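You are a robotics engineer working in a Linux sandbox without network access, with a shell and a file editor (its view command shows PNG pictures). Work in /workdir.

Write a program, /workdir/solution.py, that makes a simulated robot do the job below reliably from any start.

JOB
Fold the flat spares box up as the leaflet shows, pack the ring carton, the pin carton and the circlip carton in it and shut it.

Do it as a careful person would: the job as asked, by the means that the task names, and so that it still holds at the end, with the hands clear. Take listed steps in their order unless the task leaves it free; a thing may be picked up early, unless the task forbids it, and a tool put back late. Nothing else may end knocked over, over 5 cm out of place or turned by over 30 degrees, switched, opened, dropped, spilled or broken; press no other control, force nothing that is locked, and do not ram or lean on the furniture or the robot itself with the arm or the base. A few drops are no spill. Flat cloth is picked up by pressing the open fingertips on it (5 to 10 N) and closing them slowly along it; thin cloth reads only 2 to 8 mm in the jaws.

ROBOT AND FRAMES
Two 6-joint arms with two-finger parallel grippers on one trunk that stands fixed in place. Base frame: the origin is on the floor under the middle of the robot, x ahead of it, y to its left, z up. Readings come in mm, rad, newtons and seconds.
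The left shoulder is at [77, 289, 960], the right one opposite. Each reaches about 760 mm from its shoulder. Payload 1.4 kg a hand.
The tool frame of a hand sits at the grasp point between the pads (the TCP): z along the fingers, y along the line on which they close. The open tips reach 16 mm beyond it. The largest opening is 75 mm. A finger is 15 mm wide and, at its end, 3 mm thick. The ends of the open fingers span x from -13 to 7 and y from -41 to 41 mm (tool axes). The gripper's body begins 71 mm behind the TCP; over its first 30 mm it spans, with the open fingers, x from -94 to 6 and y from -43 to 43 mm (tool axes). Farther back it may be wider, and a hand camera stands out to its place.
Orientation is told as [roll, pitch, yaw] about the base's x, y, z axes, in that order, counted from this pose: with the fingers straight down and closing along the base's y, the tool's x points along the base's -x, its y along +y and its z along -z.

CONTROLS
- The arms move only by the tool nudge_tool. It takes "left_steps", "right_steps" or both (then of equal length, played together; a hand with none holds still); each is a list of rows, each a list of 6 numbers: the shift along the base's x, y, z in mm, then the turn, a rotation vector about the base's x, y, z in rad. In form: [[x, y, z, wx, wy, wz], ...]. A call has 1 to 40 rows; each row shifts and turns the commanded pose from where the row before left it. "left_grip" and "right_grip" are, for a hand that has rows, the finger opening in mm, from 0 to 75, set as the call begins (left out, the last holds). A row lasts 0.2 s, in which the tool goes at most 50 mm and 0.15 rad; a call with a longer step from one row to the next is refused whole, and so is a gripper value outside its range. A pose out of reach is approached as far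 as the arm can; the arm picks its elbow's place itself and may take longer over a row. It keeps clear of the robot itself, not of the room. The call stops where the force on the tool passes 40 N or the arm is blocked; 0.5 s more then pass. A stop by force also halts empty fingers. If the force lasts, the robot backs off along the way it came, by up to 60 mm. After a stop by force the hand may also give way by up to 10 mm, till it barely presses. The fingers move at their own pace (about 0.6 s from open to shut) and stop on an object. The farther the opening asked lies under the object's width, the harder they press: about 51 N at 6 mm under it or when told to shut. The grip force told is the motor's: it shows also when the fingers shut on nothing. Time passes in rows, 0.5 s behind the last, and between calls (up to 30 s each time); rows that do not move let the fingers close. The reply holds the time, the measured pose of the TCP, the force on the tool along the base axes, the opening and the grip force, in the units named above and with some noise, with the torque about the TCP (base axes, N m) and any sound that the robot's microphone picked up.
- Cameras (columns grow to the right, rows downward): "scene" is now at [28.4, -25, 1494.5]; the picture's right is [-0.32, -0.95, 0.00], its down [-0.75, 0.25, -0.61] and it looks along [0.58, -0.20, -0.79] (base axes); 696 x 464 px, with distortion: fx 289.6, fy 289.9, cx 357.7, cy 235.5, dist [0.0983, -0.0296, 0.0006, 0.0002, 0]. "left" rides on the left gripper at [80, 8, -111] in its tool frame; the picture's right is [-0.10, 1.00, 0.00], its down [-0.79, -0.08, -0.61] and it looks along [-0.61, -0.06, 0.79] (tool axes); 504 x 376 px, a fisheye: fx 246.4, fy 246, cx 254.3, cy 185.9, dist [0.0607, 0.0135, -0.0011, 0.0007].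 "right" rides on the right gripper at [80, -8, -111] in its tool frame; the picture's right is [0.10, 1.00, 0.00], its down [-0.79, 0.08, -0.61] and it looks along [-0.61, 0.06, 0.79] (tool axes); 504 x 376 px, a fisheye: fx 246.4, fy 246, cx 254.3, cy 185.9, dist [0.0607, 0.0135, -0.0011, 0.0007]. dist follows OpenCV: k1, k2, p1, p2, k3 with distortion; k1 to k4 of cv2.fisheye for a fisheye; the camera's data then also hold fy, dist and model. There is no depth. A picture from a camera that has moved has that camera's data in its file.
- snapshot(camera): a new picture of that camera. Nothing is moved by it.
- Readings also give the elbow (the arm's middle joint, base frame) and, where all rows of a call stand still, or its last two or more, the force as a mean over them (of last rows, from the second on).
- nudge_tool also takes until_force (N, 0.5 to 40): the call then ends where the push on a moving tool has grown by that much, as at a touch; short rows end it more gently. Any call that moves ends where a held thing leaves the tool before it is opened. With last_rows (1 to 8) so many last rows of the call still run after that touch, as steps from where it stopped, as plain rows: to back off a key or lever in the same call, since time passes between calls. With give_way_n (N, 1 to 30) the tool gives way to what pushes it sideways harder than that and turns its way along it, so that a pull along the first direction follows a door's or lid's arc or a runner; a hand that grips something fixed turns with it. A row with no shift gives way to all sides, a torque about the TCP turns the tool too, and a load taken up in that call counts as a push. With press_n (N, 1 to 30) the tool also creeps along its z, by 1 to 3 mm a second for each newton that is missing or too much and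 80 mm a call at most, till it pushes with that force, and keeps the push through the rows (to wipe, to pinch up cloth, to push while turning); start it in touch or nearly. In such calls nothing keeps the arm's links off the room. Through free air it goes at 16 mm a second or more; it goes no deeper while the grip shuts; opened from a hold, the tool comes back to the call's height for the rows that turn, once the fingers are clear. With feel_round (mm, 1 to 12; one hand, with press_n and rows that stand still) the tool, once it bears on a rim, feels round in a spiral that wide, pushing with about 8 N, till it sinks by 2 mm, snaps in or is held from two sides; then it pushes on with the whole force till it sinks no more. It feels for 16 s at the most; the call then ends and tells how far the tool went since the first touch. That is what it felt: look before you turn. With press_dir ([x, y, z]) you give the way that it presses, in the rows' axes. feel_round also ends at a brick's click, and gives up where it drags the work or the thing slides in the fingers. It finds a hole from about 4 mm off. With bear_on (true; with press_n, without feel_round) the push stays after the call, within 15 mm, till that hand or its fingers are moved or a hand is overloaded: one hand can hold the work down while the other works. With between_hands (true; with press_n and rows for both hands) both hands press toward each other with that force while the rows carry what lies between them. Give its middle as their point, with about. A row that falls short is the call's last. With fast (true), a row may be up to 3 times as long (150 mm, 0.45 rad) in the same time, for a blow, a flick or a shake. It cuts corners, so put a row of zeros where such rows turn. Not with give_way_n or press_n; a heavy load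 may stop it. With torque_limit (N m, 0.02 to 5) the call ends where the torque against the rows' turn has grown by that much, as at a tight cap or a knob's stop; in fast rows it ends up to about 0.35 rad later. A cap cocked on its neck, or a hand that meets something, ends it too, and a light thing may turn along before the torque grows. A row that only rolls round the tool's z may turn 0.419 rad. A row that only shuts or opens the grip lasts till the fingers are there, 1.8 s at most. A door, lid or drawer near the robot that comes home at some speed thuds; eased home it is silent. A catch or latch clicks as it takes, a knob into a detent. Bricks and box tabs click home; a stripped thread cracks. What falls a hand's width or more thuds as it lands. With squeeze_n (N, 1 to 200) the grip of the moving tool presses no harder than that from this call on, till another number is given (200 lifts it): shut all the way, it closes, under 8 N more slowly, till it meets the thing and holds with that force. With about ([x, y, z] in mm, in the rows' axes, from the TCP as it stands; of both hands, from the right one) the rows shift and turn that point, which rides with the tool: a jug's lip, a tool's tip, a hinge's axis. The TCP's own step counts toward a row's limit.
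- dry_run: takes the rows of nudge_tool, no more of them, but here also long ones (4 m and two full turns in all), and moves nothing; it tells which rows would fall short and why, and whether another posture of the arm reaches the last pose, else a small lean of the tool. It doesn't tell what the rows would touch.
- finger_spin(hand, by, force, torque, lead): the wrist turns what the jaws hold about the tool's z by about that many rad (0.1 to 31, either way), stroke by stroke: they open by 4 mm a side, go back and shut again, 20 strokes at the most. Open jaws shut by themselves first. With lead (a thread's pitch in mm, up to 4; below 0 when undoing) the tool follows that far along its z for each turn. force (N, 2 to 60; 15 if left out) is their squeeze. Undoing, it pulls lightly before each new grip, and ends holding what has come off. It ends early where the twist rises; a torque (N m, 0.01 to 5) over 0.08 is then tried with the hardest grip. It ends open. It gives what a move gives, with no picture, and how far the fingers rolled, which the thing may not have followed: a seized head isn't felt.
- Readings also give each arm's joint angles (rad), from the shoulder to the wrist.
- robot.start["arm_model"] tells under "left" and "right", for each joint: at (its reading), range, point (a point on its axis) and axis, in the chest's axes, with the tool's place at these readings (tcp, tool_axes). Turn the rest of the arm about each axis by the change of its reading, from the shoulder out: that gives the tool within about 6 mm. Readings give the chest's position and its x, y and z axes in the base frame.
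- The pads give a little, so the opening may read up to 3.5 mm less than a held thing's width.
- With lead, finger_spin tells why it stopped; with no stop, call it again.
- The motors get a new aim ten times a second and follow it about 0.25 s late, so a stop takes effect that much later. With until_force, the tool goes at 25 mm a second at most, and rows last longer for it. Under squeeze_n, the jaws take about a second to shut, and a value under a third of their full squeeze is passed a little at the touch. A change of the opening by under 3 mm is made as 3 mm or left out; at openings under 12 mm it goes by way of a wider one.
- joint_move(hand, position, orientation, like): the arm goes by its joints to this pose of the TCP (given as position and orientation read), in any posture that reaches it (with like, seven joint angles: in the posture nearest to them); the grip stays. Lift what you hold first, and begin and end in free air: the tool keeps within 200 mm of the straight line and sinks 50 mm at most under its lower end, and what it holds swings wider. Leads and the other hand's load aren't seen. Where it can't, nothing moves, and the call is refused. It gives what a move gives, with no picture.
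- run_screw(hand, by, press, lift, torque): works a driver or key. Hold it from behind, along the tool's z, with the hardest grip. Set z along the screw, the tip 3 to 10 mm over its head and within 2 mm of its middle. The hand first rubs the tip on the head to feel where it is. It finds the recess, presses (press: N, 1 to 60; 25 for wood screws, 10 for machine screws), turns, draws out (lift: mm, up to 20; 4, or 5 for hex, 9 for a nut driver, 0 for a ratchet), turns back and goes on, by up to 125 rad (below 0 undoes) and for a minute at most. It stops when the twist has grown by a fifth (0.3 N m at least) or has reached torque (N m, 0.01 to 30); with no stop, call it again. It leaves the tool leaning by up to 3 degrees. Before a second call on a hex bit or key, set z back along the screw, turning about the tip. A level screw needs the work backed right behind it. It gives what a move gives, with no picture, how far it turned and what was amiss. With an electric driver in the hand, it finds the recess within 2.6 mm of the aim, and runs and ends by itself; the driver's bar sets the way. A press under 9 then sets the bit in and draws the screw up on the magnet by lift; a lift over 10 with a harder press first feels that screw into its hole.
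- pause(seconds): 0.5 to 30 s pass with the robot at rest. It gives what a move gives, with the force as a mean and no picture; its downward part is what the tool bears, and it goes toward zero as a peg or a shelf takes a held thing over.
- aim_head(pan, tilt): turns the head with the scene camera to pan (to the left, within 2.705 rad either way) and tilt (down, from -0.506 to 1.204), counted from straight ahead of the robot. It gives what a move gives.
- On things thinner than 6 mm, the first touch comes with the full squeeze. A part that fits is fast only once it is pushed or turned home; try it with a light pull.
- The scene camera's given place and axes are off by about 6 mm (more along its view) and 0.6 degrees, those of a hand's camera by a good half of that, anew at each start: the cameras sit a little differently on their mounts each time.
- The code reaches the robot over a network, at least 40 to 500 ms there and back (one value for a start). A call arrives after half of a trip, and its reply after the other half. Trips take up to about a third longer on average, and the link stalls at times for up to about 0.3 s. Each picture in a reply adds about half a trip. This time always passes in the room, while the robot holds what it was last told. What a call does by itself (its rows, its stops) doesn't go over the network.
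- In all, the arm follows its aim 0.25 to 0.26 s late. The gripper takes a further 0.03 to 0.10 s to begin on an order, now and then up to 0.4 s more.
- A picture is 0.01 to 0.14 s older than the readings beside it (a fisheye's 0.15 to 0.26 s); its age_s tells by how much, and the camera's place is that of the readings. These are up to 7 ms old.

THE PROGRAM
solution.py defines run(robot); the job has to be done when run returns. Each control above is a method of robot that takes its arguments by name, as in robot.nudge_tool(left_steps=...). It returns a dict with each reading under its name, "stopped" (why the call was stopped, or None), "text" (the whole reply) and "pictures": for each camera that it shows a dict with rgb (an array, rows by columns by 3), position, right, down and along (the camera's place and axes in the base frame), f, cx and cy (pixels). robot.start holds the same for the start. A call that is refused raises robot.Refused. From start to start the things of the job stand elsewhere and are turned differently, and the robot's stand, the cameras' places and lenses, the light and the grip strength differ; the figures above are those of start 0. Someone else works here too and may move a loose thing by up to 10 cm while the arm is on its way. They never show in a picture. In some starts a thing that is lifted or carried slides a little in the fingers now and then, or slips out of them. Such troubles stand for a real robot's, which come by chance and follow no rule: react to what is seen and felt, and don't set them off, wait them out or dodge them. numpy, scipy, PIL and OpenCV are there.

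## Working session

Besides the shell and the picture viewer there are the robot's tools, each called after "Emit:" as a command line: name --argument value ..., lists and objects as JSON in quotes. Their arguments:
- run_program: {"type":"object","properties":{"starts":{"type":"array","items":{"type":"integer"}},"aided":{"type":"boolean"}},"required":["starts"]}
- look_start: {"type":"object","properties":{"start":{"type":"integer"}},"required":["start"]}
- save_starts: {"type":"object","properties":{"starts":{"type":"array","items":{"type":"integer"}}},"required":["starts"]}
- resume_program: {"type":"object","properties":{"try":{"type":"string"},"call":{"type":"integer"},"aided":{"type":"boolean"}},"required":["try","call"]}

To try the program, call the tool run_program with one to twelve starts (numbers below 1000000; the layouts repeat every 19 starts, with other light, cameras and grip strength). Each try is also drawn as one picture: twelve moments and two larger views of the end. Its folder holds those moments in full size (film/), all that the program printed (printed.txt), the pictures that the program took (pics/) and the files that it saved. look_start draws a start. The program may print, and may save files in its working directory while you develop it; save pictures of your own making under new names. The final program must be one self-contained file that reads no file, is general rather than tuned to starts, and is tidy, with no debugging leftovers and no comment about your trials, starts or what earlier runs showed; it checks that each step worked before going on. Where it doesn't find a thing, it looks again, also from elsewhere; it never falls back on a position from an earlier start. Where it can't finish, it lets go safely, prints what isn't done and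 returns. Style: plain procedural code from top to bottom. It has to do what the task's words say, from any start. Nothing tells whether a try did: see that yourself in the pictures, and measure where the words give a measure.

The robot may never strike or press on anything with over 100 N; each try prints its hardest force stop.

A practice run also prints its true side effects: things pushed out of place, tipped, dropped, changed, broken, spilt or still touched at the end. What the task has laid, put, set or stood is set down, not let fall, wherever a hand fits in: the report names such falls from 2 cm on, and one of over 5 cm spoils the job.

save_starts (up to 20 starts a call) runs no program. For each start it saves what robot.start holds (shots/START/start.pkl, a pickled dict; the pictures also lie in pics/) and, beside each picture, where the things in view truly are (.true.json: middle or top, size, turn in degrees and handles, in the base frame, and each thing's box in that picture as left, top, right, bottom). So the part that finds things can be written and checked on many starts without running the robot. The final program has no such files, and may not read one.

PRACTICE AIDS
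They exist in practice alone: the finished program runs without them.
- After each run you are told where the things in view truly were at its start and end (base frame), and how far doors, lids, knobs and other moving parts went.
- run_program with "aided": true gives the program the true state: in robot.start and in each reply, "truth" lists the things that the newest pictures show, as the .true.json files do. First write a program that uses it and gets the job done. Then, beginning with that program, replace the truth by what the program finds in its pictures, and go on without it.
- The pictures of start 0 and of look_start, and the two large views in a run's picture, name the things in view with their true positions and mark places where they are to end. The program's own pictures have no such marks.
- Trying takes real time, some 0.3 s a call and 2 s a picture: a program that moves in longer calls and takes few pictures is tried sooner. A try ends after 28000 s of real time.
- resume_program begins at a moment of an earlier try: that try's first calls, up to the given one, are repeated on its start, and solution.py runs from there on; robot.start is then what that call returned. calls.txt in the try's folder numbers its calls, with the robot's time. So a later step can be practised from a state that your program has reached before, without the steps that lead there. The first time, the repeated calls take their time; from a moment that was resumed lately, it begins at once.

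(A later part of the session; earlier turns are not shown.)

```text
truly, at the end (base frame, mm): flat spares box middle [422.0, 49.0, 741.0], turned 29.0 degrees; ring carton middle [374.0, 30.0, 752.0], turned 120.0 degrees; flat spares box inside top [422.0, 51.0, 743.0], turned 29.0 degrees; pin carton middle [457.0, 52.0, 753.0], turned 114.0 degrees; circlip carton middle [454.0, -193.0, 749.0], turned 158.0 degrees; flat spares box lid flap middle [318.0, 236.0, 866.0], turned to 53.9 degrees (shut 90.0, open 0.0); leaflet middle [444.0, 395.0, 873.0], turned -34.0 degrees; flat spares box right lid wing middle [427.0, 231.0, 817.0], turned to 87.5 degrees (shut 90.0, open 0.0); flat spares box lid middle [341.0, 195.0, 802.0], turned to 23.3 degrees (shut 90.0, open 0.0); flat spares box left lid wing middle [265.0, 141.0, 817.0], turned to 89.2 degrees (shut 90.0, open 0.0); flat spares box back wall middle [376.0, 132.0, 749.0], turned to 18.9 degrees (shut 90.0, open 0.0); flat spares box right back ear middle [450.0, 143.0, 766.0], turned to 89.6 degrees (shut 90.0, open 0.0); flat spares box left back ear middle [328.0, 75.0, 766.0], turned to 90.1 degrees (shut 90.0, open 0.0); flat spares box right side middle [507.0, 97.0, 766.0], turned to 88.8 degrees (shut 90.0, open 0.0); flat spares box left front ear middle [397.0, -43.0, 766.0], turned to 89.6 degrees (shut 90.0, open 0.0)
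truly, parts that move: flat spares box back wall turns from 90 (shut) to 0 (open) degrees: -0 at the start, -3.2 to 90.5 on the way, 18.9 at the end; flat spares box right back ear turns from 90 (shut) to 0 (open) degrees: 0 at the start, -3.4 to 152.6 on the way, 89.6 at the end; flat spares box right side turns from 90 (shut) to 0 (open) degrees: 0 at the start, 0 to 133.4 on the way, 88.8 at the end; flat spares box lid turns from 90 (shut) to 0 (open) degrees: 0 at the start, -0.8 to 62.7 on the way, 23.3 at the end; flat spares box right lid wing turns from 90 (shut) to 0 (open) degrees: 0 at the start, -0.3 to 152.1 on the way, 87.5 at the end; flat spares box left front ear turns from 90 (shut) to 0 (open) degrees: -0 at the start, -4.5 to 128.4 on the way, 89.6 at the end; flat spares box left side turns from 90 (shut) to 0 (open) degrees: 0 at the start, 0 to 136.7 on the way, 88.8 at the end; flat spares box left back ear turns from 90 (shut) to 0 (open) degrees: 0 at the start, -4.4 to 157.3 on the way, 90.1 at the end
Stopped, as the circlip carton is not in the box. Not done: packing the cartons; shutting the lid.

start 158: the program ran to its end; ended at 1507 s after 685 calls; force stops 0; side effects: none; picture: runs/122_start158/film.png
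truly, at the start (base frame, mm): flat spares box middle [428.0, 57.0, 741.0], turned -3.0 degrees; ring carton middle [625.0, -139.0, 749.0], turned -59.0 degrees; flat spares box inside top [428.0, 59.0, 743.0], turned -3.0 degrees; pin carton middle [462.0, -198.0, 750.0], turned 113.0 degrees; circlip carton middle [343.0, -167.0, 749.0], turned 13.0 degrees; flat spares box left side middle [308.0, 63.0, 741.0], turned to 0.0 degrees (shut 90.0, open 0.0); flat spares box left front ear middle [303.0, -34.0, 741.0], turned to -0.0 degrees (shut 90.0, open 0.0); flat spares box left back ear middle [312.0, 158.0, 741.0], turned to 0.0 degrees (shut 90.0, open 0.0); flat spares box front wall middle [423.0, -38.0, 741.0], turned to -0.0 degrees (shut 90.0, open 0.0); flat spares box back wall middle [433.0, 153.0, 741.0], turned to -0.0 degrees (shut 90.0, open 0.0); flat spares box wall top middle [422.0, -66.0, 741.0], turned to -0.0 degrees (shut 90.0, open 0.0); flat spares box inner wall middle [421.0, -93.0, 741.0], turned to -0.0 degrees (shut 90.0, open 0.0); flat spares box left lid wing middle [327.0, 252.0, 741.0], turned to 0.0 degrees (shut 90.0, open 0.0); flat spares box lid middle [437.0, 243.0, 741.0], turned to -0.0 degrees (shut 90.0, open 0.0); flat spares box right side middle [549.0, 51.0, 741.0], turned to 0.0 degrees (shut 90.0, open 0.0); flat spares box right front ear middle [544.0, -46.0, 741.0], turned to -0.0 degrees (shut 90.0, open 0.0)
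truly, at the end (base frame, mm): flat spares box inside top [423.0, 50.0, 743.0], turned 0.0 degrees; flat spares box left back ear middle [353.0, 117.0, 766.0], turned to 89.7 degrees (shut 90.0, open 0.0); flat spares box back wall middle [422.0, 121.0, 766.0], turned to 87.5 degrees (shut 90.0, open 0.0); flat spares box left lid wing middle [330.0, 53.0, 768.0], turned to 88.6 degrees (shut 90.0, open 0.0); flat spares box lid middle [423.0, 55.0, 786.0], turned to 95.3 degrees (shut 90.0, open 0.0); flat spares box left side middle [326.0, 48.0, 766.0], turned to 89.7 degrees (shut 90.0, open 0.0)
truly, parts that move: flat spares box left side turns from 90 (shut) to 0 (open) degrees: 0 at the start, 0 to 135.9 on the way, 89.7 at the end; flat spares box left front ear turns from 90 (shut) to 0 (open) degrees: -0 at the start, -2.9 to 140 on the way, 89.6 at the end; flat spares box left back ear turns from 90 (shut) to 0 (open) degrees: 0 at the start, -2.9 to 152.5 on the way, 89.7 at the end; flat spares box front wall turns from 90 (shut) to 0 (open) degrees: -0 at the start, -0 to 101 on the way, 89.5 at the end; flat spares box back wall turns from 90 (shut) to 0 (open) degrees: -0 at the start, -0.4 to 90.5 on the way, 87.5 at the end; flat spares box wall top turns from 90 (shut) to 0 (open) degrees: -0 at the start, -0 to 96.8 on the way, 80.5 at the end; flat spares box inner wall turns from 90 (shut) to 0 (open) degrees: -0 at the start, -1.3 to 107.3 on the way, 98.5 at the end; flat spares box left lid wing turns from 90 (shut) to 0 (open) degrees: 0 at the start, 0 to 154.3 on the way, 88.6 at the end
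The box is folded, packed and shut.

start 159: the program ran to its end; ended at 1743 s after 726 calls; force stops 0; side effects: none; picture: runs/122_start159/film.png
truly, at the start (base frame, mm): flat spares box middle [509.0, 208.0, 741.0], turned 13.0 degrees; ring carton middle [574.0, -42.0, 749.0], turned 146.0 degrees; flat spares box inside top [509.0, 209.0, 743.0], turned 13.0 degrees; pin carton middle [499.0, -83.0, 750.0], turned 90.0 degrees; circlip carton middle [517.0, -164.0, 749.0], turned 143.0 degrees; flat spares box left back ear middle [371.0, 274.0, 741.0], turned to 0.0 degrees (shut 90.0, open 0.0); flat spares box left side middle [392.0, 181.0, 741.0], turned to 0.0 degrees (shut 90.0, open 0.0); flat spares box left lid wing middle [360.0, 368.0, 741.0], turned to 0.0 degrees (shut 90.0, open 0.0); flat spares box left front ear middle [414.0, 86.0, 741.0], turned to -0.0 degrees (shut 90.0, open 0.0); flat spares box back wall middle [488.0, 301.0, 741.0], turned to -0.0 degrees (shut 90.0, open 0.0); flat spares box lid middle [468.0, 389.0, 741.0], turned to 0.0 degrees (shut 90.0, open 0.0); flat spares box front wall middle [531.0, 114.0, 741.0], turned to -0.0 degrees (shut 90.0, open 0.0); flat spares box wall top middle [537.0, 88.0, 741.0], turned to -0.0 degrees (shut 90.0, open 0.0); flat spares box inner wall middle [543.0, 62.0, 741.0], turned to 0.0 degrees (shut 90.0, open 0.0); flat spares box lid flap middle [448.0, 473.0, 741.0], turned to 0.0 degrees (shut 90.0, open 0.0); flat spares box right back ear middle [605.0, 328.0, 741.0], turned to 0.0 degrees (shut 90.0, open 0.0)
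truly, at the end (base frame, mm): flat spares box middle [460.0, 74.0, 741.0], turned 29.0 degrees; flat spares box inside top [459.0, 76.0, 743.0], turned 29.0 degrees; flat spares box back wall middle [425.0, 138.0, 766.0], turned to 87.5 degrees (shut 90.0, open 0.0); flat spares box lid middle [457.0, 81.0, 786.0], turned to 95.3 degrees (shut 90.0, open 0.0); flat spares box left lid wing middle [377.0, 35.0, 768.0], turned to 89.2 degrees (shut 90.0, open 0.0)
truly, parts that move: flat spares box left back ear turns from 90 (shut) to 0 (open) degrees: 0 at the start, -0.2 to 154.5 on the way, 89.7 at the end; flat spares box left side turns from 90 (shut) to 0 (open) degrees: 0 at the start, 0 to 134.2 on the way, 89.7 at the end; flat spares box left lid wing turns from 90 (shut) to 0 (open) degrees: 0 at the start, -0.1 to 155.4 on the way, 89.2 at the end; flat spares box left front ear turns from 90 (shut) to 0 (open) degrees: -0 at the start, -0.2 to 142.2 on the way, 89.6 at the end; flat spares box back wall turns from 90 (shut) to 0 (open) degrees: -0 at the start, -0.4 to 90.6 on the way, 87.5 at the end; flat spares box lid turns from 90 (shut) to 0 (open) degrees: 0 at the start, -0.1 to 95.3 on the way, 95.3 at the end; flat spares box front wall turns from 90 (shut) to 0 (open) degrees: -0 at the start, -0.8 to 97.5 on the way, 89.5 at the end; flat spares box wall top turns from 90 (shut) to 0 (open) degrees: -0 at the start, -0 to 98.7 on the way, 80.4 at the end
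The box is folded, packed and shut.

start 160: the program ran to its end; ended at 1476 s after 676 calls; force stops 0; side effects: none; picture: runs/122_start160/film.png
truly, at the start (base frame, mm): flat spares box middle [317.0, 106.0, 741.0], turned -22.0 degrees; ring carton middle [224.0, -187.0, 749.0], turned -103.0 degrees; flat spares box inside top [318.0, 108.0, 743.0], turned -22.0 degrees; pin carton middle [206.0, -80.0, 750.0], turned -97.0 degrees; circlip carton middle [395.0, -174.0, 749.0], turned -171.0 degrees; flat spares box front wall middle [282.0, 17.0, 741.0], turned to -0.0 degrees (shut 90.0, open 0.0); flat spares box back wall middle [353.0, 195.0, 741.0], turned to -0.0 degrees (shut 90.0, open 0.0); flat spares box right side middle [430.0, 62.0, 741.0], turned to 0.0 degrees (shut 90.0, open 0.0); flat spares box wall top middle [272.0, -8.0, 741.0], turned to -0.0 degrees (shut 90.0, open 0.0); flat spares box left side middle [205.0, 151.0, 741.0], turned to 0.0 degrees (shut 90.0, open 0.0); flat spares box right front ear middle [394.0, -28.0, 741.0], turned to -0.0 degrees (shut 90.0, open 0.0); flat spares box inner wall middle [262.0, -33.0, 741.0], turned to -0.0 degrees (shut 90.0, open 0.0); flat spares box right back ear middle [464.0, 151.0, 741.0], turned to 0.0 degrees (shut 90.0, open 0.0); flat spares box left front ear middle [170.0, 60.0, 741.0], turned to -0.0 degrees (shut 90.0, open 0.0); flat spares box left back ear middle [240.0, 239.0, 741.0], turned to 0.0 degrees (shut 90.0, open 0.0); flat spares box lid middle [386.0, 280.0, 741.0], turned to -0.0 degrees (shut 90.0, open 0.0)
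truly, at the end (base frame, mm): flat spares box inside top [397.0, 49.0, 743.0], turned 31.0 degrees; flat spares box back wall middle [360.0, 110.0, 766.0], turned to 87.5 degrees (shut 90.0, open 0.0); flat spares box lid middle [394.0, 54.0, 787.0], turned to 94.6 degrees (shut 90.0, open 0.0); leaflet middle [634.0, 200.0, 873.0], turned -90.0 degrees; flat spares box right side middle [480.0, 98.0, 766.0], turned to 89.6 degrees (shut 90.0, open 0.0)
truly, parts that move: flat spares box front wall turns from 90 (shut) to 0 (open) degrees: -0 at the start, -0 to 101.4 on the way, 89.5 at the end; flat spares box back wall turns from 90 (shut) to 0 (open) degrees: -0 at the start, -0.2 to 90.6 on the way, 87.5 at the end; flat spares box right side turns from 90 (shut) to 0 (open) degrees: 0 at the start, 0 to 134.3 on the way, 89.6 at the end; flat spares box wall top turns from 90 (shut) to 0 (open) degrees: -0 at the start, -0 to 97.6 on the way, 81.8 at the end; flat spares box left side turns from 90 (shut) to 0 (open) degrees: 0 at the start, 0 to 133 on the way, 89.6 at the end; flat spares box right front ear turns from 90 (shut) to 0 (open) degrees: -0 at the start, -0.3 to 137.8 on the way, 89.6 at the end; flat spares box inner wall turns from 90 (shut) to 0 (open) degrees: -0 at the start, -0 to 107.9 on the way, 97.3 at the end; flat spares box right back ear turns from 90 (shut) to 0 (open) degrees: 0 at the start, -0.3 to 155 on the way, 91.8 at the end
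The box is folded, packed and shut.

start 161: the program ran to its end; ended at 1606 s after 676 calls; force stops 0; side effects: none; picture: runs/122_start161/film.png
truly, at the start (base frame, mm): flat spares box middle [494.0, 115.0, 741.0], turned 0.0 degrees; ring carton middle [457.0, -171.0, 749.0], turned -111.0 degrees; flat spares box inside top [494.0, 117.0, 743.0], turned 0.0 degrees; pin carton middle [669.0, -77.0, 750.0], turned 164.0 degrees; circlip carton middle [362.0, -132.0, 749.0], turned -41.0 degrees; flat spares box left side middle [374.0, 114.0, 741.0], turned to 0.0 degrees (shut 90.0, open 0.0); flat spares box left back ear middle [373.0, 210.0, 741.0], turned to 0.0 degrees (shut 90.0, open 0.0); flat spares box left front ear middle [374.0, 17.0, 741.0], turned to -0.0 degrees (shut 90.0, open 0.0); flat spares box left lid wing middle [383.0, 304.0, 741.0], turned to 0.0 degrees (shut 90.0, open 0.0); flat spares box inner wall middle [495.0, -35.0, 741.0], turned to 0.0 degrees (shut 90.0, open 0.0); flat spares box wall top middle [495.0, -8.0, 741.0], turned to -0.0 degrees (shut 90.0, open 0.0); flat spares box back wall middle [494.0, 211.0, 741.0], turned to -0.0 degrees (shut 90.0, open 0.0); flat spares box front wall middle [495.0, 19.0, 741.0], turned to -0.0 degrees (shut 90.0, open 0.0); flat spares box lid middle [493.0, 301.0, 741.0], turned to 0.0 degrees (shut 90.0, open 0.0); flat spares box lid flap middle [493.0, 387.0, 741.0], turned to 0.0 degrees (shut 90.0, open 0.0); flat spares box right side middle [615.0, 116.0, 741.0], turned to 0.0 degrees (shut 90.0, open 0.0)
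truly, at the end (base frame, mm): flat spares box middle [436.0, 37.0, 741.0], turned 24.0 degrees; flat spares box inside top [435.0, 38.0, 743.0], turned 24.0 degrees; flat spares box back wall middle [406.0, 103.0, 766.0], turned to 87.6 degrees (shut 90.0, open 0.0); flat spares box lid middle [433.0, 43.0, 786.0], turned to 95.1 degrees (shut 90.0, open 0.0); flat spares box left front ear middle [402.0, -53.0, 766.0], turned to 89.6 degrees (shut 90.0, open 0.0)
truly, parts that move: flat spares box left side turns from 90 (shut) to 0 (open) degrees: 0 at the start, 0 to 134.7 on the way, 89.7 at the end; flat spares box left back ear turns from 90 (shut) to 0 (open) degrees: 0 at the start, -1.1 to 152.5 on the way, 89.7 at the end; flat spares box left front ear turns from 90 (shut) to 0 (open) degrees: -0 at the start, -1.1 to 128.5 on the way, 89.6 at the end; flat spares box left lid wing turns from 90 (shut) to 0 (open) degrees: 0 at the start, -0.1 to 154 on the way, 88.7 at the end; flat spares box inner wall turns from 90 (shut) to 0 (open) degrees: 0 at the start, -1.3 to 107 on the way, 97.4 at the end; flat spares box wall top turns from 90 (shut) to 0 (open) degrees: -0 at the start, -0 to 98.8 on the way, 81.7 at the end; flat spares box back wall turns from 90 (shut) to 0 (open) degrees: -0 at the start, -0 to 90.6 on the way, 87.6 at the end; flat spares box front wall turns from 90 (shut) to 0 (open) degrees: -0 at the start, -0.1 to 98.9 on the way, 89.5 at the end
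The box is folded, packed and shut.

start 162: the program ran to its end; ended at 1406 s after 675 calls; force stops 0; side effects: none; picture: runs/122_start162/film.png
truly, at the start (base frame, mm): flat spares box middle [331.0, 113.0, 741.0], turned 15.0 degrees; ring carton middle [319.0, -183.0, 749.0], turned 128.0 degrees; flat spares box inside top [331.0, 114.0, 743.0], turned 15.0 degrees; pin carton middle [199.0, -94.0, 750.0], turned -164.0 degrees; circlip carton middle [416.0, -123.0, 749.0], turned 89.0 degrees; flat spares box front wall middle [355.0, 20.0, 741.0], turned to -0.0 degrees (shut 90.0, open 0.0); flat spares box back wall middle [307.0, 205.0, 741.0], turned to -0.0 degrees (shut 90.0, open 0.0); flat spares box left side middle [214.0, 82.0, 741.0], turned to 0.0 degrees (shut 90.0, open 0.0); flat spares box wall top middle [362.0, -7.0, 741.0], turned to -0.0 degrees (shut 90.0, open 0.0); flat spares box right side middle [448.0, 143.0, 741.0], turned to 0.0 degrees (shut 90.0, open 0.0); flat spares box left front ear middle [239.0, -12.0, 741.0], turned to -0.0 degrees (shut 90.0, open 0.0); flat spares box left back ear middle [191.0, 175.0, 741.0], turned to 0.0 degrees (shut 90.0, open 0.0); flat spares box inner wall middle [369.0, -33.0, 741.0], turned to -0.0 degrees (shut 90.0, open 0.0); flat spares box right front ear middle [472.0, 49.0, 741.0], turned to -0.0 degrees (shut 90.0, open 0.0); flat spares box right back ear middle [424.0, 235.0, 741.0], turned to 0.0 degrees (shut 90.0, open 0.0); flat spares box lid middle [284.0, 293.0, 741.0], turned to -0.0 degrees (shut 90.0, open 0.0)
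truly, at the end (base frame, mm): flat spares box middle [397.0, 96.0, 741.0], turned 1.0 degrees; flat spares box inside top [397.0, 97.0, 743.0], turned 1.0 degrees; flat spares box left back ear middle [326.0, 162.0, 766.0], turned to 89.6 degrees (shut 90.0, open 0.0); flat spares box back wall middle [396.0, 168.0, 766.0], turned to 87.4 degrees (shut 90.0, open 0.0); flat spares box lid middle [397.0, 103.0, 788.0], turned to 93.6 degrees (shut 90.0, open 0.0); flat spares box left lid wing middle [305.0, 98.0, 770.0], turned to 88.4 degrees (shut 90.0, open 0.0); flat spares box left side middle [301.0, 93.0, 766.0], turned to 89.7 degrees (shut 90.0, open 0.0); leaflet middle [614.0, 177.0, 873.0], turned -91.0 degrees; flat spares box right side middle [494.0, 98.0, 766.0], turned to 89.7 degrees (shut 90.0, open 0.0); flat spares box wall top middle [399.0, 27.0, 790.0], turned to 83.6 degrees (shut 90.0, open 0.0)
truly, parts that move: flat spares box front wall turns from 90 (shut) to 0 (open) degrees: -0 at the start, -0.1 to 96.9 on the way, 89.4 at the end; flat spares box back wall turns from 90 (shut) to 0 (open) degrees: -0 at the start, -0.1 to 90.6 on the way, 87.4 at the end; flat spares box left side turns from 90 (shut) to 0 (open) degrees: 0 at the start, 0 to 135.1 on the way, 89.7 at the end; flat spares box wall top turns from 90 (shut) to 0 (open) degrees: -0 at the start, -0 to 98.8 on the way, 83.6 at the end; flat spares box right side turns from 90 (shut) to 0 (open) degrees: 0 at the start, 0 to 134.6 on the way, 89.7 at the end; flat spares box left front ear turns from 90 (shut) to 0 (open) degrees: -0 at the start, -1.5 to 132.1 on the way, 89.6 at the end; flat spares box left back ear turns from 90 (shut) to 0 (open) degrees: 0 at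 the start, -1.5 to 157.1 on the way, 89.6 at the end; flat spares box inner wall turns from 90 (shut) to 0 (open) degrees: -0 at the start, -0 to 109.5 on the way, 95.5 at the end
The box is folded, packed and shut.

start 163: the program ran to its end; ended at 1621 s after 660 calls; force stops 0; side effects: none; picture: runs/122_start163/film.png
truly, at the start (base frame, mm): flat spares box middle [378.0, 106.0, 741.0], turned 20.0 degrees; ring carton middle [284.0, -132.0, 749.0], turned 124.0 degrees; flat spares box inside top [377.0, 107.0, 743.0], turned 20.0 degrees; pin carton middle [454.0, -94.0, 750.0], turned -67.0 degrees; circlip carton middle [444.0, -179.0, 749.0], turned 69.0 degrees; flat spares box left side middle [264.0, 65.0, 741.0], turned to 0.0 degrees (shut 90.0, open 0.0); flat spares box left back ear middle [232.0, 155.0, 741.0], turned to 0.0 degrees (shut 90.0, open 0.0); flat spares box left front ear middle [297.0, -27.0, 741.0], turned to -0.0 degrees (shut 90.0, open 0.0); flat spares box back wall middle [346.0, 196.0, 741.0], turned to -0.0 degrees (shut 90.0, open 0.0); flat spares box front wall middle [410.0, 15.0, 741.0], turned to -0.0 degrees (shut 90.0, open 0.0); flat spares box left lid wing middle [210.0, 247.0, 741.0], turned to 0.0 degrees (shut 90.0, open 0.0); flat spares box wall top middle [419.0, -10.0, 741.0], turned to -0.0 degrees (shut 90.0, open 0.0); flat spares box inner wall middle [428.0, -36.0, 741.0], turned to -0.0 degrees (shut 90.0, open 0.0); flat spares box lid middle [315.0, 281.0, 741.0], turned to -0.0 degrees (shut 90.0, open 0.0); flat spares box right side middle [491.0, 146.0, 741.0], turned to 0.0 degrees (shut 90.0, open 0.0); flat spares box right back ear middle [459.0,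 236.0, 741.0], turned to 0.0 degrees (shut 90.0, open 0.0)
truly, at the end (base frame, mm): flat spares box inside top [428.0, 39.0, 743.0], turned 0.0 degrees; flat spares box left back ear middle [359.0, 105.0, 766.0], turned to 90.3 degrees (shut 90.0, open 0.0); flat spares box back wall middle [428.0, 109.0, 766.0], turned to 88.0 degrees (shut 90.0, open 0.0); flat spares box left lid wing middle [335.0, 42.0, 768.0], turned to 87.8 degrees (shut 90.0, open 0.0); flat spares box lid middle [428.0, 44.0, 786.0], turned to 94.8 degrees (shut 90.0, open 0.0); flat spares box left side middle [331.0, 37.0, 766.0], turned to 89.7 degrees (shut 90.0, open 0.0); leaflet middle [667.0, 214.0, 873.0], turned -90.0 degrees
truly, parts that move: flat spares box left side turns from 90 (shut) to 0 (open) degrees: 0 at the start, 0 to 132.2 on the way, 89.7 at the end; flat spares box left back ear turns from 90 (shut) to 0 (open) degrees: 0 at the start, 0 to 154.4 on the way, 90.3 at the end; flat spares box left front ear turns from 90 (shut) to 0 (open) degrees: -0 at the start, -0 to 136.1 on the way, 89.6 at the end; flat spares box back wall turns from 90 (shut) to 0 (open) degrees: -0 at the start, -0.2 to 90.6 on the way, 88 at the end; flat spares box front wall turns from 90 (shut) to 0 (open) degrees: -0 at the start, -1 to 100.2 on the way, 89.5 at the end; flat spares box left lid wing turns from 90 (shut) to 0 (open) degrees: 0 at the start, 0 to 150.8 on the way, 87.8 at the end; flat spares box wall top turns from 90 (shut) to 0 (open) degrees: -0 at the start, -0 to 97.8 on the way, 80.5 at the end; flat spares box inner wall turns from 90 (shut) to 0 (open) degrees: -0 at the start, -1.2 to 110 on the way, 98.6 at the end
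The box is folded, packed and shut.

start 164: the program ran to its end; ended at 1565 s after 672 calls; force stops 0; side effects: none; picture: runs/122_start164/film.png
truly, at the start (base frame, mm): flat spares box middle [449.0, 51.0, 741.0], turned -15.0 degrees; ring carton middle [368.0, -212.0, 749.0], turned -168.0 degrees; flat spares box inside top [449.0, 53.0, 743.0], turned -15.0 degrees; pin carton middle [533.0, -213.0, 750.0], turned 163.0 degrees; circlip carton middle [604.0, -146.0, 749.0], turned 81.0 degrees; flat spares box left side middle [333.0, 83.0, 741.0], turned to 0.0 degrees (shut 90.0, open 0.0); flat spares box left back ear middle [358.0, 175.0, 741.0], turned to 0.0 degrees (shut 90.0, open 0.0); flat spares box left front ear middle [307.0, -11.0, 741.0], turned to -0.0 degrees (shut 90.0, open 0.0); flat spares box back wall middle [474.0, 143.0, 741.0], turned to -0.0 degrees (shut 90.0, open 0.0); flat spares box left lid wing middle [393.0, 263.0, 741.0], turned to 0.0 degrees (shut 90.0, open 0.0); flat spares box front wall middle [423.0, -41.0, 741.0], turned to -0.0 degrees (shut 90.0, open 0.0); flat spares box inner wall middle [409.0, -94.0, 741.0], turned to 0.0 degrees (shut 90.0, open 0.0); flat spares box wall top middle [416.0, -68.0, 741.0], turned to -0.0 degrees (shut 90.0, open 0.0); flat spares box lid middle [499.0, 231.0, 741.0], turned to 0.0 degrees (shut 90.0, open 0.0); flat spares box right side middle [565.0, 19.0, 741.0], turned to 0.0 degrees (shut 90.0, open 0.0); flat spares box right back ear middle [590.0, 111.0, 741.0], turned to 0.0 degrees (shut 90.0, open 0.0)
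truly, at the end (base frame, mm): flat spares box inside top [432.0, 39.0, 743.0], turned 29.0 degrees; flat spares box back wall middle [397.0, 101.0, 766.0], turned to 87.5 degrees (shut 90.0, open 0.0); flat spares box lid middle [430.0, 44.0, 787.0], turned to 94.9 degrees (shut 90.0, open 0.0); flat spares box right side middle [517.0, 85.0, 766.0], turned to 89.7 degrees (shut 90.0, open 0.0)
truly, parts that move: flat spares box left side turns from 90 (shut) to 0 (open) degrees: 0 at the start, 0 to 130.5 on the way, 89.7 at the end; flat spares box left back ear turns from 90 (shut) to 0 (open) degrees: 0 at the start, 0 to 154.1 on the way, 89.6 at the end; flat spares box left front ear turns from 90 (shut) to 0 (open) degrees: -0 at the start, -0 to 142.7 on the way, 89.6 at the end; flat spares box back wall turns from 90 (shut) to 0 (open) degrees: -0 at the start, -0 to 90.6 on the way, 87.5 at the end; flat spares box left lid wing turns from 90 (shut) to 0 (open) degrees: 0 at the start, -0.3 to 153 on the way, 88.1 at the end; flat spares box front wall turns from 90 (shut) to 0 (open) degrees: -0 at the start, -0.1 to 103 on the way, 89.4 at the end; flat spares box inner wall turns from 90 (shut) to 0 (open) degrees: 0 at the start, -0.4 to 108.4 on the way, 91 at the end; flat spares box wall top turns from 90 (shut) to 0 (open) degrees: -0 at the start, -0 to 98.6 on the way, 88.1 at the end
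The box is folded, packed and shut.

start 165: the program ran to its end; ended at 1465 s after 669 calls; force stops 0; side effects: none; picture: runs/122_start165/film.png
truly, at the start (base frame, mm): flat spares box middle [459.0, 157.0, 741.0], turned 20.0 degrees; ring carton middle [509.0, -105.0, 749.0], turned 111.0 degrees; flat spares box inside top [458.0, 159.0, 743.0], turned 20.0 degrees; pin carton middle [408.0, -192.0, 750.0], turned -41.0 degrees; circlip carton middle [630.0, -114.0, 749.0], turned -91.0 degrees; flat spares box left side middle [345.0, 117.0, 741.0], turned to 0.0 degrees (shut 90.0, open 0.0); flat spares box left back ear middle [314.0, 206.0, 741.0], turned to 0.0 degrees (shut 90.0, open 0.0); flat spares box left front ear middle [378.0, 25.0, 741.0], turned to -0.0 degrees (shut 90.0, open 0.0); flat spares box back wall middle [427.0, 247.0, 741.0], turned to -0.0 degrees (shut 90.0, open 0.0); flat spares box left lid wing middle [292.0, 299.0, 741.0], turned to 0.0 degrees (shut 90.0, open 0.0); flat spares box front wall middle [491.0, 67.0, 741.0], turned to -0.0 degrees (shut 90.0, open 0.0); flat spares box wall top middle [500.0, 41.0, 741.0], turned to -0.0 degrees (shut 90.0, open 0.0); flat spares box lid middle [397.0, 333.0, 741.0], turned to -0.0 degrees (shut 90.0, open 0.0); flat spares box inner wall middle [509.0, 16.0, 741.0], turned to -0.0 degrees (shut 90.0, open 0.0); flat spares box right side middle [573.0, 197.0, 741.0], turned to 0.0 degrees (shut 90.0, open 0.0); flat spares box right back ear middle [541.0, 287.0, 741.0], turned to 0.0 degrees (shut 90.0, open 0.0)
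truly, at the end (base frame, mm): flat spares box inside top [423.0, 33.0, 743.0], turned 0.0 degrees; flat spares box left back ear middle [354.0, 100.0, 766.0], turned to 89.6 degrees (shut 90.0, open 0.0); flat spares box back wall middle [424.0, 104.0, 766.0], turned to 87.5 degrees (shut 90.0, open 0.0); flat spares box left lid wing middle [331.0, 37.0, 769.0], turned to 88.7 degrees (shut 90.0, open 0.0); flat spares box lid middle [423.0, 39.0, 787.0], turned to 94.3 degrees (shut 90.0, open 0.0); flat spares box left side middle [327.0, 32.0, 766.0], turned to 89.7 degrees (shut 90.0, open 0.0)
truly, parts that move: flat spares box left side turns from 90 (shut) to 0 (open) degrees: 0 at the start, 0 to 137.3 on the way, 89.7 at the end; flat spares box left back ear turns from 90 (shut) to 0 (open) degrees: 0 at the start, -5.8 to 156.1 on the way, 89.6 at the end; flat spares box left front ear turns from 90 (shut) to 0 (open) degrees: -0 at the start, -5.8 to 132.7 on the way, 89.6 at the end; flat spares box back wall turns from 90 (shut) to 0 (open) degrees: -0 at the start, -0.5 to 90.6 on the way, 87.5 at the end; flat spares box left lid wing turns from 90 (shut) to 0 (open) degrees: 0 at the start, 0 to 153.5 on the way, 88.7 at the end; flat spares box front wall turns from 90 (shut) to 0 (open) degrees: -0 at the start, -0.1 to 95.7 on the way, 89.5 at the end; flat spares box wall top turns from 90 (shut) to 0 (open) degrees: -0 at the start, -0 to 96.7 on the way, 80.6 at the end; flat spares box lid turns from 90 (shut) to 0 (open) degrees: -0 at the start, -0 to 94.3 on the way, 94.3 at the end
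The box is folded, packed and shut.
```

View /workdir/runs/122_start157/film.png

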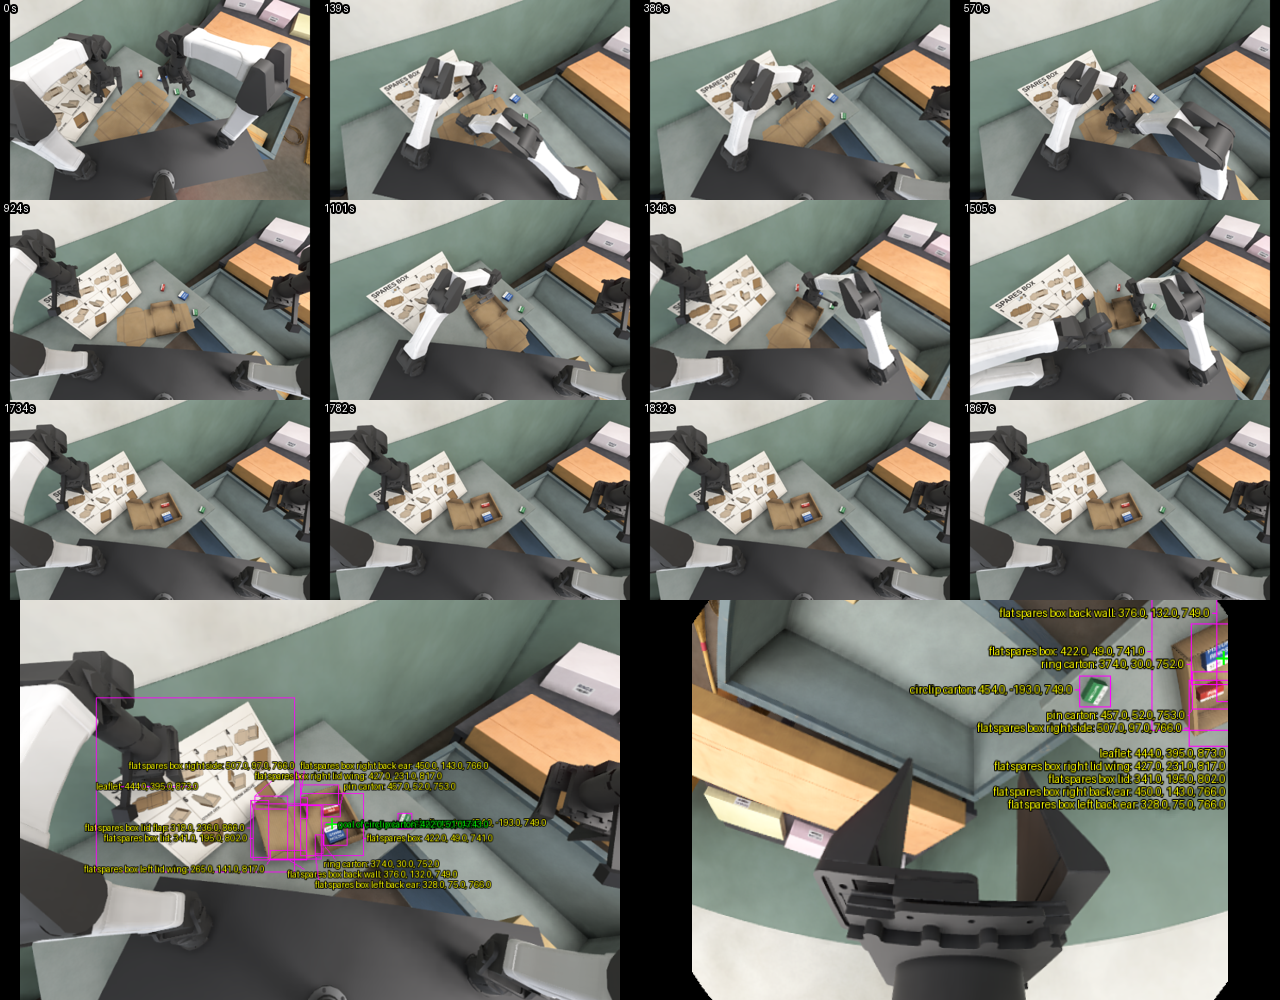

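```bash
cd /workdir && cat src/m_pack.py && ls runs/122_start157/pics | grep png | tail -70 | tr '\n' ' '
```

```text
# ---------------------------------------------------------------- packing

CARTON_SQUEEZE = 7.0
CLEAR_MIDDLE, CLEAR_HALF = np.array([0.0, 4.0]), np.array([83.0, 53.0])  # the floor that wings and flap leave free


def carton_grips(twist, lean, tilt):
    """Tool rotations in a carton's frame. The fingers lean along its held faces and tilt across them."""
    return spin(2, twist) @ spin(1, -lean) @ spin(0, tilt) @ DOWN


def grip_positions(rots, middles, base, opening):
    """Tool positions at which the fingers' ends lie round cartons at middles that stand at the height base."""
    claws = turned(rots, claw_points(0))
    lowest = claws[..., 2].min(-1)
    low = (claws[..., 2] < lowest[..., None] + 9)[..., None]
    positions = middles - (claws * low).sum(-2) / low.sum(-2)
    positions[..., 2] = base + 3.5 - lowest + np.abs(rots[..., 2, 1]) * opening / 2
    return positions


def floor_slots(job, name):
    """Places (u, v, turn) on the box's floor for a carton, and their costs, which are least at the box's ends."""
    size = CARTON_SIZE[name]
    slots = grid_points(np.arange(-72, 73, 8), [-20, -8, 4, 16, 28], np.arange(4) * np.pi / 2)
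    half = np.abs(spin(2, slots[:, 2]) @ size)[:, :2] / 2
    spare = CLEAR_HALF - np.abs(slots[:, :2] - CLEAR_MIDDLE) - half
    costs = 0.03 * spare[:, 0] + 0.1 * (half[:, 0] - half.min()) + 0.01 * np.abs(slots[:, 1] - CLEAR_MIDDLE[1])
    for other, (middle, axes) in job.packed.items():
        gaps = np.abs(slots[:, :2] - middle[:2]) - half - (np.abs(axes) @ CARTON_SIZE[other])[:2] / 2
        costs += crowding(gaps.max(1), 5, 16)
    keep = (spare.min(1) > 4) & (costs < 5)
    return slots[keep], costs[keep] - costs[keep].min(initial=5)


def table_slots(job, name):
    """Free places (u, v, turn) on the table from which a carton is easy to take, and their costs."""
    spots = grid_points(np.arange(275, 520, 15), np.arange(-330, 330, 15), [job.x[2]])
    spots = spots[[cv2.pointPolygonTest(job.footing, (x, y), True) > -8 for x, y, _ in spots]]
    others = SimpleNamespace(**{**vars(job), "packed": [name, *job.packed]})
    card = [panel_distance(panel, pose, spots + up * EZ) for panel, pose in zip(PANELS, present_panels(job)) for up in (0, 40)]
    costs = (crowding(np.min(card + [thing_gaps(others, spots)], 0), 55, 95)
             + ((spots[:, 0] - 380) / 150) ** 2 + np.linalg.norm(spots - job.cartons[name][0], axis=1) / 400)
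    best = np.argsort(costs)[:12]
    turns = np.arange(0, 360, 20) * DEG
    slots = [[u, v, angle] for u, v, _ in local(box_pose(job.x), spots[best]) for angle in turns]
    return np.reshape(slots, (-1, 3)), np.repeat(costs[best], len(turns))


def over_carton(positions, rots):
    """Where the hand waits before it takes a carton: a little above it, and from there back along the fingers."""
    return positions + 24 * EZ + rots[..., 2] * (CARRY_HEIGHT - 24) / rots[..., 2:, 2]


def rate_reaches(job, hand, starts, positions, rots, opening):
    """Costs of going down from starts to these poses."""
    paths = np.stack([starts, positions + 24 * EZ, positions], 1)
    rated = path_costs(job, hand, paths, np.repeat(rots[:, None], 3, 1), opening, [present_panels(job)] * 3, np.zeros(3))
    balls = local(box_pose(job.x), rated.balls[:, -1])
    for name, pose in job.packed.items():
        gaps = block_gaps(pose, CARTON_SIZE[name] / 2, balls) - RADII
        rated.costs += crowding(gaps.min(1, initial=99), 2, 8)
    costs = np.full(len(positions), np.inf)
    costs[rated.keep] = rated.costs
    return costs


def plan_pack(job, move):
    size, (middle, axes) = CARTON_SIZE[move.name], job.cartons[move.name]
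    slots, slot_costs = move.slots(job, move.name)
    leans = np.arange(-49, 50, 7) * DEG
    twists, tilts, _ = grid_points([0, -12, 12], [0, -8, 8, -15, 15], [0]).T * DEG
    slot, drop_lean = np.divmod(np.arange(len(slots) * len(leans)), len(leans))
    best = NO_PLAN
    for hand in HANDS if len(slots) else ():
        for quarter in range(4):
            width = size[1 - quarter % 2]
            opening = min(width + 24, WIDE)
            grips = carton_grips(twists[:, None] + quarter * np.pi / 2, leans, tilts[:, None])
            picks = axes @ grips.reshape(-1, 3, 3)
            ends = grip_positions(picks, middle, table_height(job), opening)
            pick_costs = (rate_reaches(job, hand, over_carton(ends, picks), ends, picks, opening).reshape(-1, len(leans))
                          + leans ** 2 + ((twists / (12 * DEG)) ** 2 + (tilts * (width + 16) / 7) ** 2)[:, None])
            askew = pick_costs.min(1).argmin()
            if pick_costs.min() >= best.total:
                continue
            turns = spin(2, slots[slot, 2]) @ grips[askew, drop_lean]
            drops = box_pose(job.x)[1] @ turns
            ends = grip_positions(drops, in_box(job, slots[slot] * [1, 1, 0]), job.x[2] + HALF_CARD, width + 9)
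            costs = (rate_reaches(job, hand, ends + CARRY_HEIGHT * EZ, ends, drops, width + 9) + slot_costs[slot]
                     + pick_costs[askew, :, None] + ((leans[:, None] - leans[drop_lean]) / (12 * DEG)) ** 2)
            i, k = np.unravel_index(costs.argmin(), costs.shape)
            if costs[i, k] < best.total:
                best = SimpleNamespace(hand=hand, total=costs[i, k], width=width, opening=opening,
                                       rot=axes @ grips[askew, i], slot=slots[slot[k]], drop_rot=turns[k])
    return best


def pick_carton(job, name, plan):
    """Takes a carton up. Returns False if it lies elsewhere than the plan thought."""
    hand, arm, (middle, axes) = plan.hand, job.arms[plan.hand], job.cartons[name]
    position = grip_positions(plan.rot, middle, table_height(job), plan.opening)
    travel(job, hand, (over_carton(position, plan.rot), plan.rot), plan.opening)
    wait(job, 0.5)
    if not find_carton(job, take_view(job, hand), name, middle, 130):
        del job.cartons[name]
        return False
    order = 4 if name == "ring" else 2
    twist = wrap(order * heading_of(axes.T @ job.cartons[name][1][:, 0])) / order
    if np.linalg.norm(job.cartons[name][0] - middle) > 22 or abs(twist) > 14 * DEG:
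        return False
    middle, axes, rot = job.cartons[name][0], spin(2, twist) @ axes, spin(2, twist) @ plan.rot
    position = grip_positions(rot, middle, table_height(job), plan.opening)
    slide(job, hand, (position + 24 * EZ, rot), 14)
    settle(job, hand, (position + 24 * EZ, rot))
    slide(job, hand, (position, rot), 7)
    del job.cartons[name]
    shut_jaws(job, hand, CARTON_SQUEEZE)
    check_load(job, plan)
    arm.taken = tool_pose(job, hand)
    arm.load = local(arm.taken, place((middle, axes), CARTON_POINTS * CARTON_SIZE[name]))
    slide(job, hand, (position + 24 * EZ, rot), 10)
    slide(job, hand, (over_carton(position, rot), rot), 14)
    check_load(job, plan)
    return True


def check_load(job, plan):
    if not plan.width - 6 < job.arms[plan.hand].opening < plan.width + 7:
        raise Failed("a carton is not in the jaws")


def drop_pose(job, plan):
    """The point of the tool and its load that will touch the floor first, where it is to be, and the tool's rotation."""
    rot = box_pose(job.x)[1] @ plan.drop_rot
    load = job.arms[plan.hand].load
    lowest = min((load @ rot[2]).min(), rot[2] @ lowest_point(rot))
    tip = load.mean(0) + (lowest - load.mean(0) @ rot[2]) * rot[2]
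    return in_box(job, [*plan.slot[:2], HALF_CARD]), rot, tip


def pack_carton(job, move, plan):
    hand = plan.hand
    if job.arms[hand].holds is not None:
        stand_off(job, hand)
    park(job, OTHER[hand])
    if not pick_carton(job, move.name, plan):
        return
    point, rot, tip = drop_pose(job, plan)
    travel(job, hand, at_tip(point + CARRY_HEIGHT * EZ, rot, tip))
    check_load(job, plan)
    glance(job, hand)
    point, rot, tip = drop_pose(job, plan)
    settle(job, hand, at_tip(point + 58 * EZ, rot, tip), tip)
    slide(job, hand, at_tip(point + 18 * EZ, rot, tip), 12, tip=tip)
    check_load(job, plan)
    touch_down(job, hand, point, rot, tip)
    through(job, hand, [tip_place(job, hand, tip) + 0.5 * EZ] * 2, rot, tip)
    open_jaws(job, hand, job.arms[hand].opening + 10)
    slide(job, hand, at_tip(point + (CARRY_HEIGHT + 10) * EZ, rot, tip), 12, tip=tip)
    loosen(job, 1.5)
    find_carton(job, look(job, hand), move.name, point, 60)


def lies_inside(job, name):
    corners = local(box_pose(job.x), place(job.cartons[name], CARTON_POINTS * CARTON_SIZE[name]))
    return (np.abs(corners[:, :2] - CLEAR_MIDDLE) < CLEAR_HALF + 5).all()


def pack_move(job, name):
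    """A carton that lies too near or too far to be packed in one go is first put down at a better place."""
    move = SimpleNamespace(planner=plan_pack, player=pack_carton, liked=FLAT_STANDS + WING_STANDS, fair=3.0,
                           panel="lid", name=name, slots=floor_slots)
    if not 280 < job.cartons[name][0][0] < 520 and plan_pack(job, move).total > move.fair:
        move.slots, move.fair = table_slots, 6.0
    return move


def pack_cartons(job):
    let_go(job)
    look_again(job)
    for name in CARTON_SIZE:
        for attempt in range(9):
            if name not in job.cartons:
                let_go(job)
                if search_cartons(job, [name]):
                    raise Failed(f"the {name} carton was not found")
            if lies_inside(job, name):
                box, (middle, axes) = box_pose(job.x), job.cartons[name]
                job.packed[name] = local(box, middle), box[1].T @ axes
                break
            try_move(job, pack_move(job, name), attempt // 2)
        else:
            raise Failed(f"the {name} carton is not in the box")


612_right.png 613_scene.png 615_left.png 625_left.png 626_right.png 627_scene.png 632_left.png 641_left.png 642_right.png 643_scene.png 648_left.png 649_right.png 650_scene.png 662_left.png 663_right.png 664_scene.png 667_right.png 672_left.png 673_right.png 674_scene.png 686_left.png 687_right.png 688_scene.png 694_right.png 702_right.png 704_right.png 709_left.png 721_left.png 722_right.png 723_scene.png 725_left.png 737_left.png 738_right.png 739_scene.png 747_scene.png 748_left.png 749_right.png 752_right.png 763_right.png 774_right.png 778_left.png 789_left.png 801_left.png 806_scene.png 807_left.png 808_right.png 810_scene.png 811_left.png 812_right.png 814_scene.png 815_left.png 816_right.png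 818_scene.png 819_left.png 820_right.png 822_scene.png 823_left.png 824_right.png 826_scene.png 827_left.png 828_right.png 830_scene.png 831_left.png 832_right.png 834_scene.png 835_left.png 836_right.png 838_scene.png 839_left.png 840_right.png 
```

```bash
cd /workdir && cat src/d_things.py
```

```text
# ---------------------------------------------------------------- finding things on the table

CARTON_SIZE = {"ring": np.array([56.0, 56.0, 18.0]), "pin": np.array([54.0, 22.0, 20.0]),
               "circlip": np.array([40.0, 30.0, 18.0])}
CARTON_COLOUR = {"ring": (2, 0, 0.35), "pin": (0, 1, 0.45), "circlip": (1, 0, 0.22)}  # channel, over channel, by
LEAFLET_HALF, LEAFLET_HEIGHT, LEAFLET_LEAN = 210.0, 265.0, 28 * DEG
CARTON_POINTS = grid_points([-0.5, 0, 0.5], [-0.5, 0, 0.5], [-0.5, 0.5])


def table_map(job, view, middle, reach, step, height):
    """A picture laid on the level plane at height, as logarithms of its colours over the table's grey.

    Rows run along x.
    """
    offsets = step * np.arange(-int(reach / step), int(reach / step) + 1)
    x, y = np.meshgrid(middle[0] + offsets, middle[1] + offsets, indexing="ij")
    points = np.stack([x, y, np.full(x.shape, height)], -1)
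    camera = view_camera(job, view)
    pixels = project(view.picture, camera, points)
    seen = (sample(view.mask, pixels, 1.0) < 0.5) & (unit(local(camera, points))[..., 2] > 0.3)
    colours = np.log(sample(cv2.GaussianBlur(view.picture["rgb"].astype(np.float32), (0, 0), 0.7), pixels, 0.0) + 6)
    grey = colours[seen & (np.hypot(x - middle[0], y - middle[1]) < 330) & (np.ptp(colours, axis=-1) < 0.4)]
    if len(grey):
        warmth = grey[:, 0] - grey[:, 2]
        colours = colours - np.median(grey[warmth < np.percentile(warmth, 20) + 0.18], 0)
    return SimpleNamespace(points=points, step=step, seen=seen, colours=colours, eye=camera[0], height=height)


def card_likeness(chart):
    warmth, light = chart.colours[..., 0] - chart.colours[..., 2], chart.colours.mean(-1)
    return np.minimum(soft(warmth - 0.25, 0.1), soft(light + 0.75, 0.1))


def shadow_of(chart, points):
    """Where the chart shows points that lie above or below its plane."""
    return (chart.eye + (points - chart.eye) * (chart.eye[2] - chart.height) / (chart.eye[2] - points[..., 2:]))[..., :2]


def match_shape(chart, likeness, shapes, near, reach, yaws, ring):
    """Searches a chart for a thing within reach of the point near. Returns how well it matches, and x, y and yaw.

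    shapes are its convex parts as points round its middle; a ring that wide round them should look unlike it.
    """
    half = int((max(np.abs(shadow_of(chart, near + part @ spin(2, yaw).T) - near[:2]).max()
                    for part in shapes for yaw in yaws) + ring) / chart.step) + 2
    image = cv2.copyMakeBorder((likeness * chart.seen).astype(np.float32), *[half] * 4, cv2.BORDER_CONSTANT, value=0)
    allowed = (np.linalg.norm(chart.points[..., :2] - near[:2], axis=-1) <= reach).astype(np.uint8)
    disc = cv2.getStructuringElement(cv2.MORPH_ELLIPSE, (2 * round(ring / chart.step) + 1,) * 2)
    best = (-1.0, 0.0, 0.0, 0.0)
    for yaw in yaws:
        shape = np.zeros((2 * half + 1,) * 2, np.uint8)
        for part in shapes:
            corners = (shadow_of(chart, near + part @ spin(2, yaw).T) - near[:2]) / chart.step + half
            cv2.fillConvexPoly(shape, cv2.convexHull((corners[:, ::-1] * 16).round().astype(np.int32)), 1, shift=4)
        around = cv2.dilate(shape, disc) - shape
        pattern = (shape / shape.sum() - around / around.sum()).astype(np.float32) / 2
        _, score, _, (j, i) = cv2.minMaxLoc(cv2.matchTemplate(image, pattern, cv2.TM_CCORR), allowed)
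        best = max(best, (score, *chart.points[i, j, :2], yaw))
    return best


def find_box(job, view, near, reach, yaws):
    """Searches a view for the box as it is thought to be folded."""
    chart = table_map(job, view, near, reach + 330, 5.0, job.x[2])
    poses = panel_poses((np.zeros(3), np.eye(3)), job.x[FOLDS])
    shapes = [place(pose, panel.ring) for panel, pose in zip(PANELS, poses)]
    return match_shape(chart, card_likeness(chart), shapes, np.array([*near[:2], job.x[2]]), reach, yaws, 25)


def find_leaflet(job, view):
    """Notes the pose of the leaflet's foot, whose x points away from the box, if the view shows it."""
    chart = table_map(job, view, job.x, 720, 6.0, table_height(job))
    white = soft(chart.colours.min(-1) - 0.22, 0.08)
    patches = chart.points[cv2.blur(white * chart.seen, (17, 17)) > 0.5]
    if len(patches) == 0:
        return False
    foot = patches[np.linalg.norm(patches - job.x[:3], axis=1).argmin()]
    yaw = heading_of(foot)
    for height, reach, span, step in ((200, 260, 48, 4), (200, 100, 15, 3), (40, 40, 6, 1)):
        sheet = np.array([[z * np.tan(LEAFLET_LEAN), y, z] for y in (-LEAFLET_HALF, LEAFLET_HALF) for z in (0, height)])
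        yaws = yaw + np.arange(-span, span + 1, step) * DEG
        score, x, y, yaw = match_shape(chart, white, [sheet], foot, reach, yaws, 10 + height / 7)
        foot = np.array([x, y, table_height(job)])
    if score > 0.3:
        job.leaflet = foot, spin(2, yaw)
    return score > 0.3


def find_table(job, view):
    """Notes where the table's top is seen, or is covered by the blank."""
    chart = table_map(job, view, job.x, 620, 5.0, table_height(job))
    plain = chart.seen & (np.ptp(chart.colours, axis=-1) < 0.13) & (np.abs(chart.colours.mean(-1)) < 0.45)
    beyond = np.min([outside(panel, local(box_pose(job.x), chart.points)) for panel in PANELS], 0)
    depth = cv2.distanceTransform((beyond < 1).astype(np.uint8), cv2.DIST_L2, 3) * chart.step
    top = cv2.morphologyEx((plain | (depth > 30)).astype(np.uint8), cv2.MORPH_CLOSE, np.ones((21, 21), np.uint8))
    job.table = chart.points[0, 0, :2], chart.step, top.astype(np.float32)


def note_footing(job):
    """Notes the area between the things that stand on the table, all of which bears a carton for sure."""
    feet = [in_box(job, grid_points([-WALL_U, WALL_U], [-WALL_V, WALL_V], [0])), *(pose[0] for pose in job.cartons.values())]
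    if job.leaflet[0][0] < 2000:
        feet.append(place(job.leaflet, np.outer([-LEAFLET_HALF, LEAFLET_HALF], EY)))
    job.footing = cv2.convexHull(np.vstack(feet)[:, :2].astype(np.float32))


def on_table(job, points):
    origin, step, top = job.table
    return sample(top, (points[..., 1::-1] - origin[::-1]) / step, 0.0) > 0.5


def carton_likeness(chart, name):
    channel, other, margin = CARTON_COLOUR[name]
    colours = chart.colours
    return np.minimum(soft(colours[..., channel] - colours[..., other] - margin, 0.1),
                      soft(colours[..., channel] - colours[..., 3 - channel - other] - 0.08, 0.08))


def find_carton(job, view, name, near, reach):
    """Searches a view for a carton within reach of a point. Notes its pose, and tells whether it was seen."""
    size = CARTON_SIZE[name]
    top = table_height(job) + size[2]
    chart = table_map(job, view, near, reach + 60, 2.0, top - 4)
    coloured = cv2.blur(((carton_likeness(chart, name) > 0) & chart.seen).astype(np.float32), (21, 21)) * 42 ** 2
    coloured *= np.linalg.norm(chart.points[..., :2] - near[:2], axis=-1) < reach
    coloured *= (local(job.leaflet, chart.points)[..., 0] < 150) & (leaflet_gaps(job, chart.points) > 0)
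    if coloured.max() < 160:
        return False
    middle = chart.points.reshape(-1, 3)[coloured.argmax()]
    chart = table_map(job, view, middle, 110, 1.0, top)
    label = soft(chart.colours.min(-1) - 0.2, 0.08)
    likeness = np.maximum(carton_likeness(chart, name), label)
    score, x, y, yaw = match_shape(chart, likeness, [CARTON_POINTS * size - [0, 0, size[2] / 2]], chart.points[110, 110], 32,
                                   np.arange(0, 180, 3) * DEG, 6)
    if score > 0.3:
        job.cartons[name] = np.array([x, y, top - size[2] / 2]), spin(2, yaw)
    return score > 0.3


def block_gaps(pose, half, points):
    return np.linalg.norm(np.maximum(np.abs(local(pose, points)) - half, 0), axis=-1)


def leaflet_gaps(job, points):
    """Distances from the leaning leaflet, and from the wall that may stand behind it."""
    x, y, z = np.moveaxis(local(job.leaflet, points), -1, 0)
    beyond = np.maximum([z * np.sin(LEAFLET_LEAN) - x * np.cos(LEAFLET_LEAN), np.abs(y) - LEAFLET_HALF, z - LEAFLET_HEIGHT], 0)
    return np.minimum(np.linalg.norm(beyond, axis=0), 225 - x)


def thing_gaps(job, points):
    """Distances from the leaflet and the cartons that are not packed."""
    gaps = leaflet_gaps(job, points) - 4
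    for name, pose in job.cartons.items():
        if name not in job.packed:
            gaps = np.minimum(gaps, block_gaps(pose, CARTON_SIZE[name] / 2, points))
    return gaps
```

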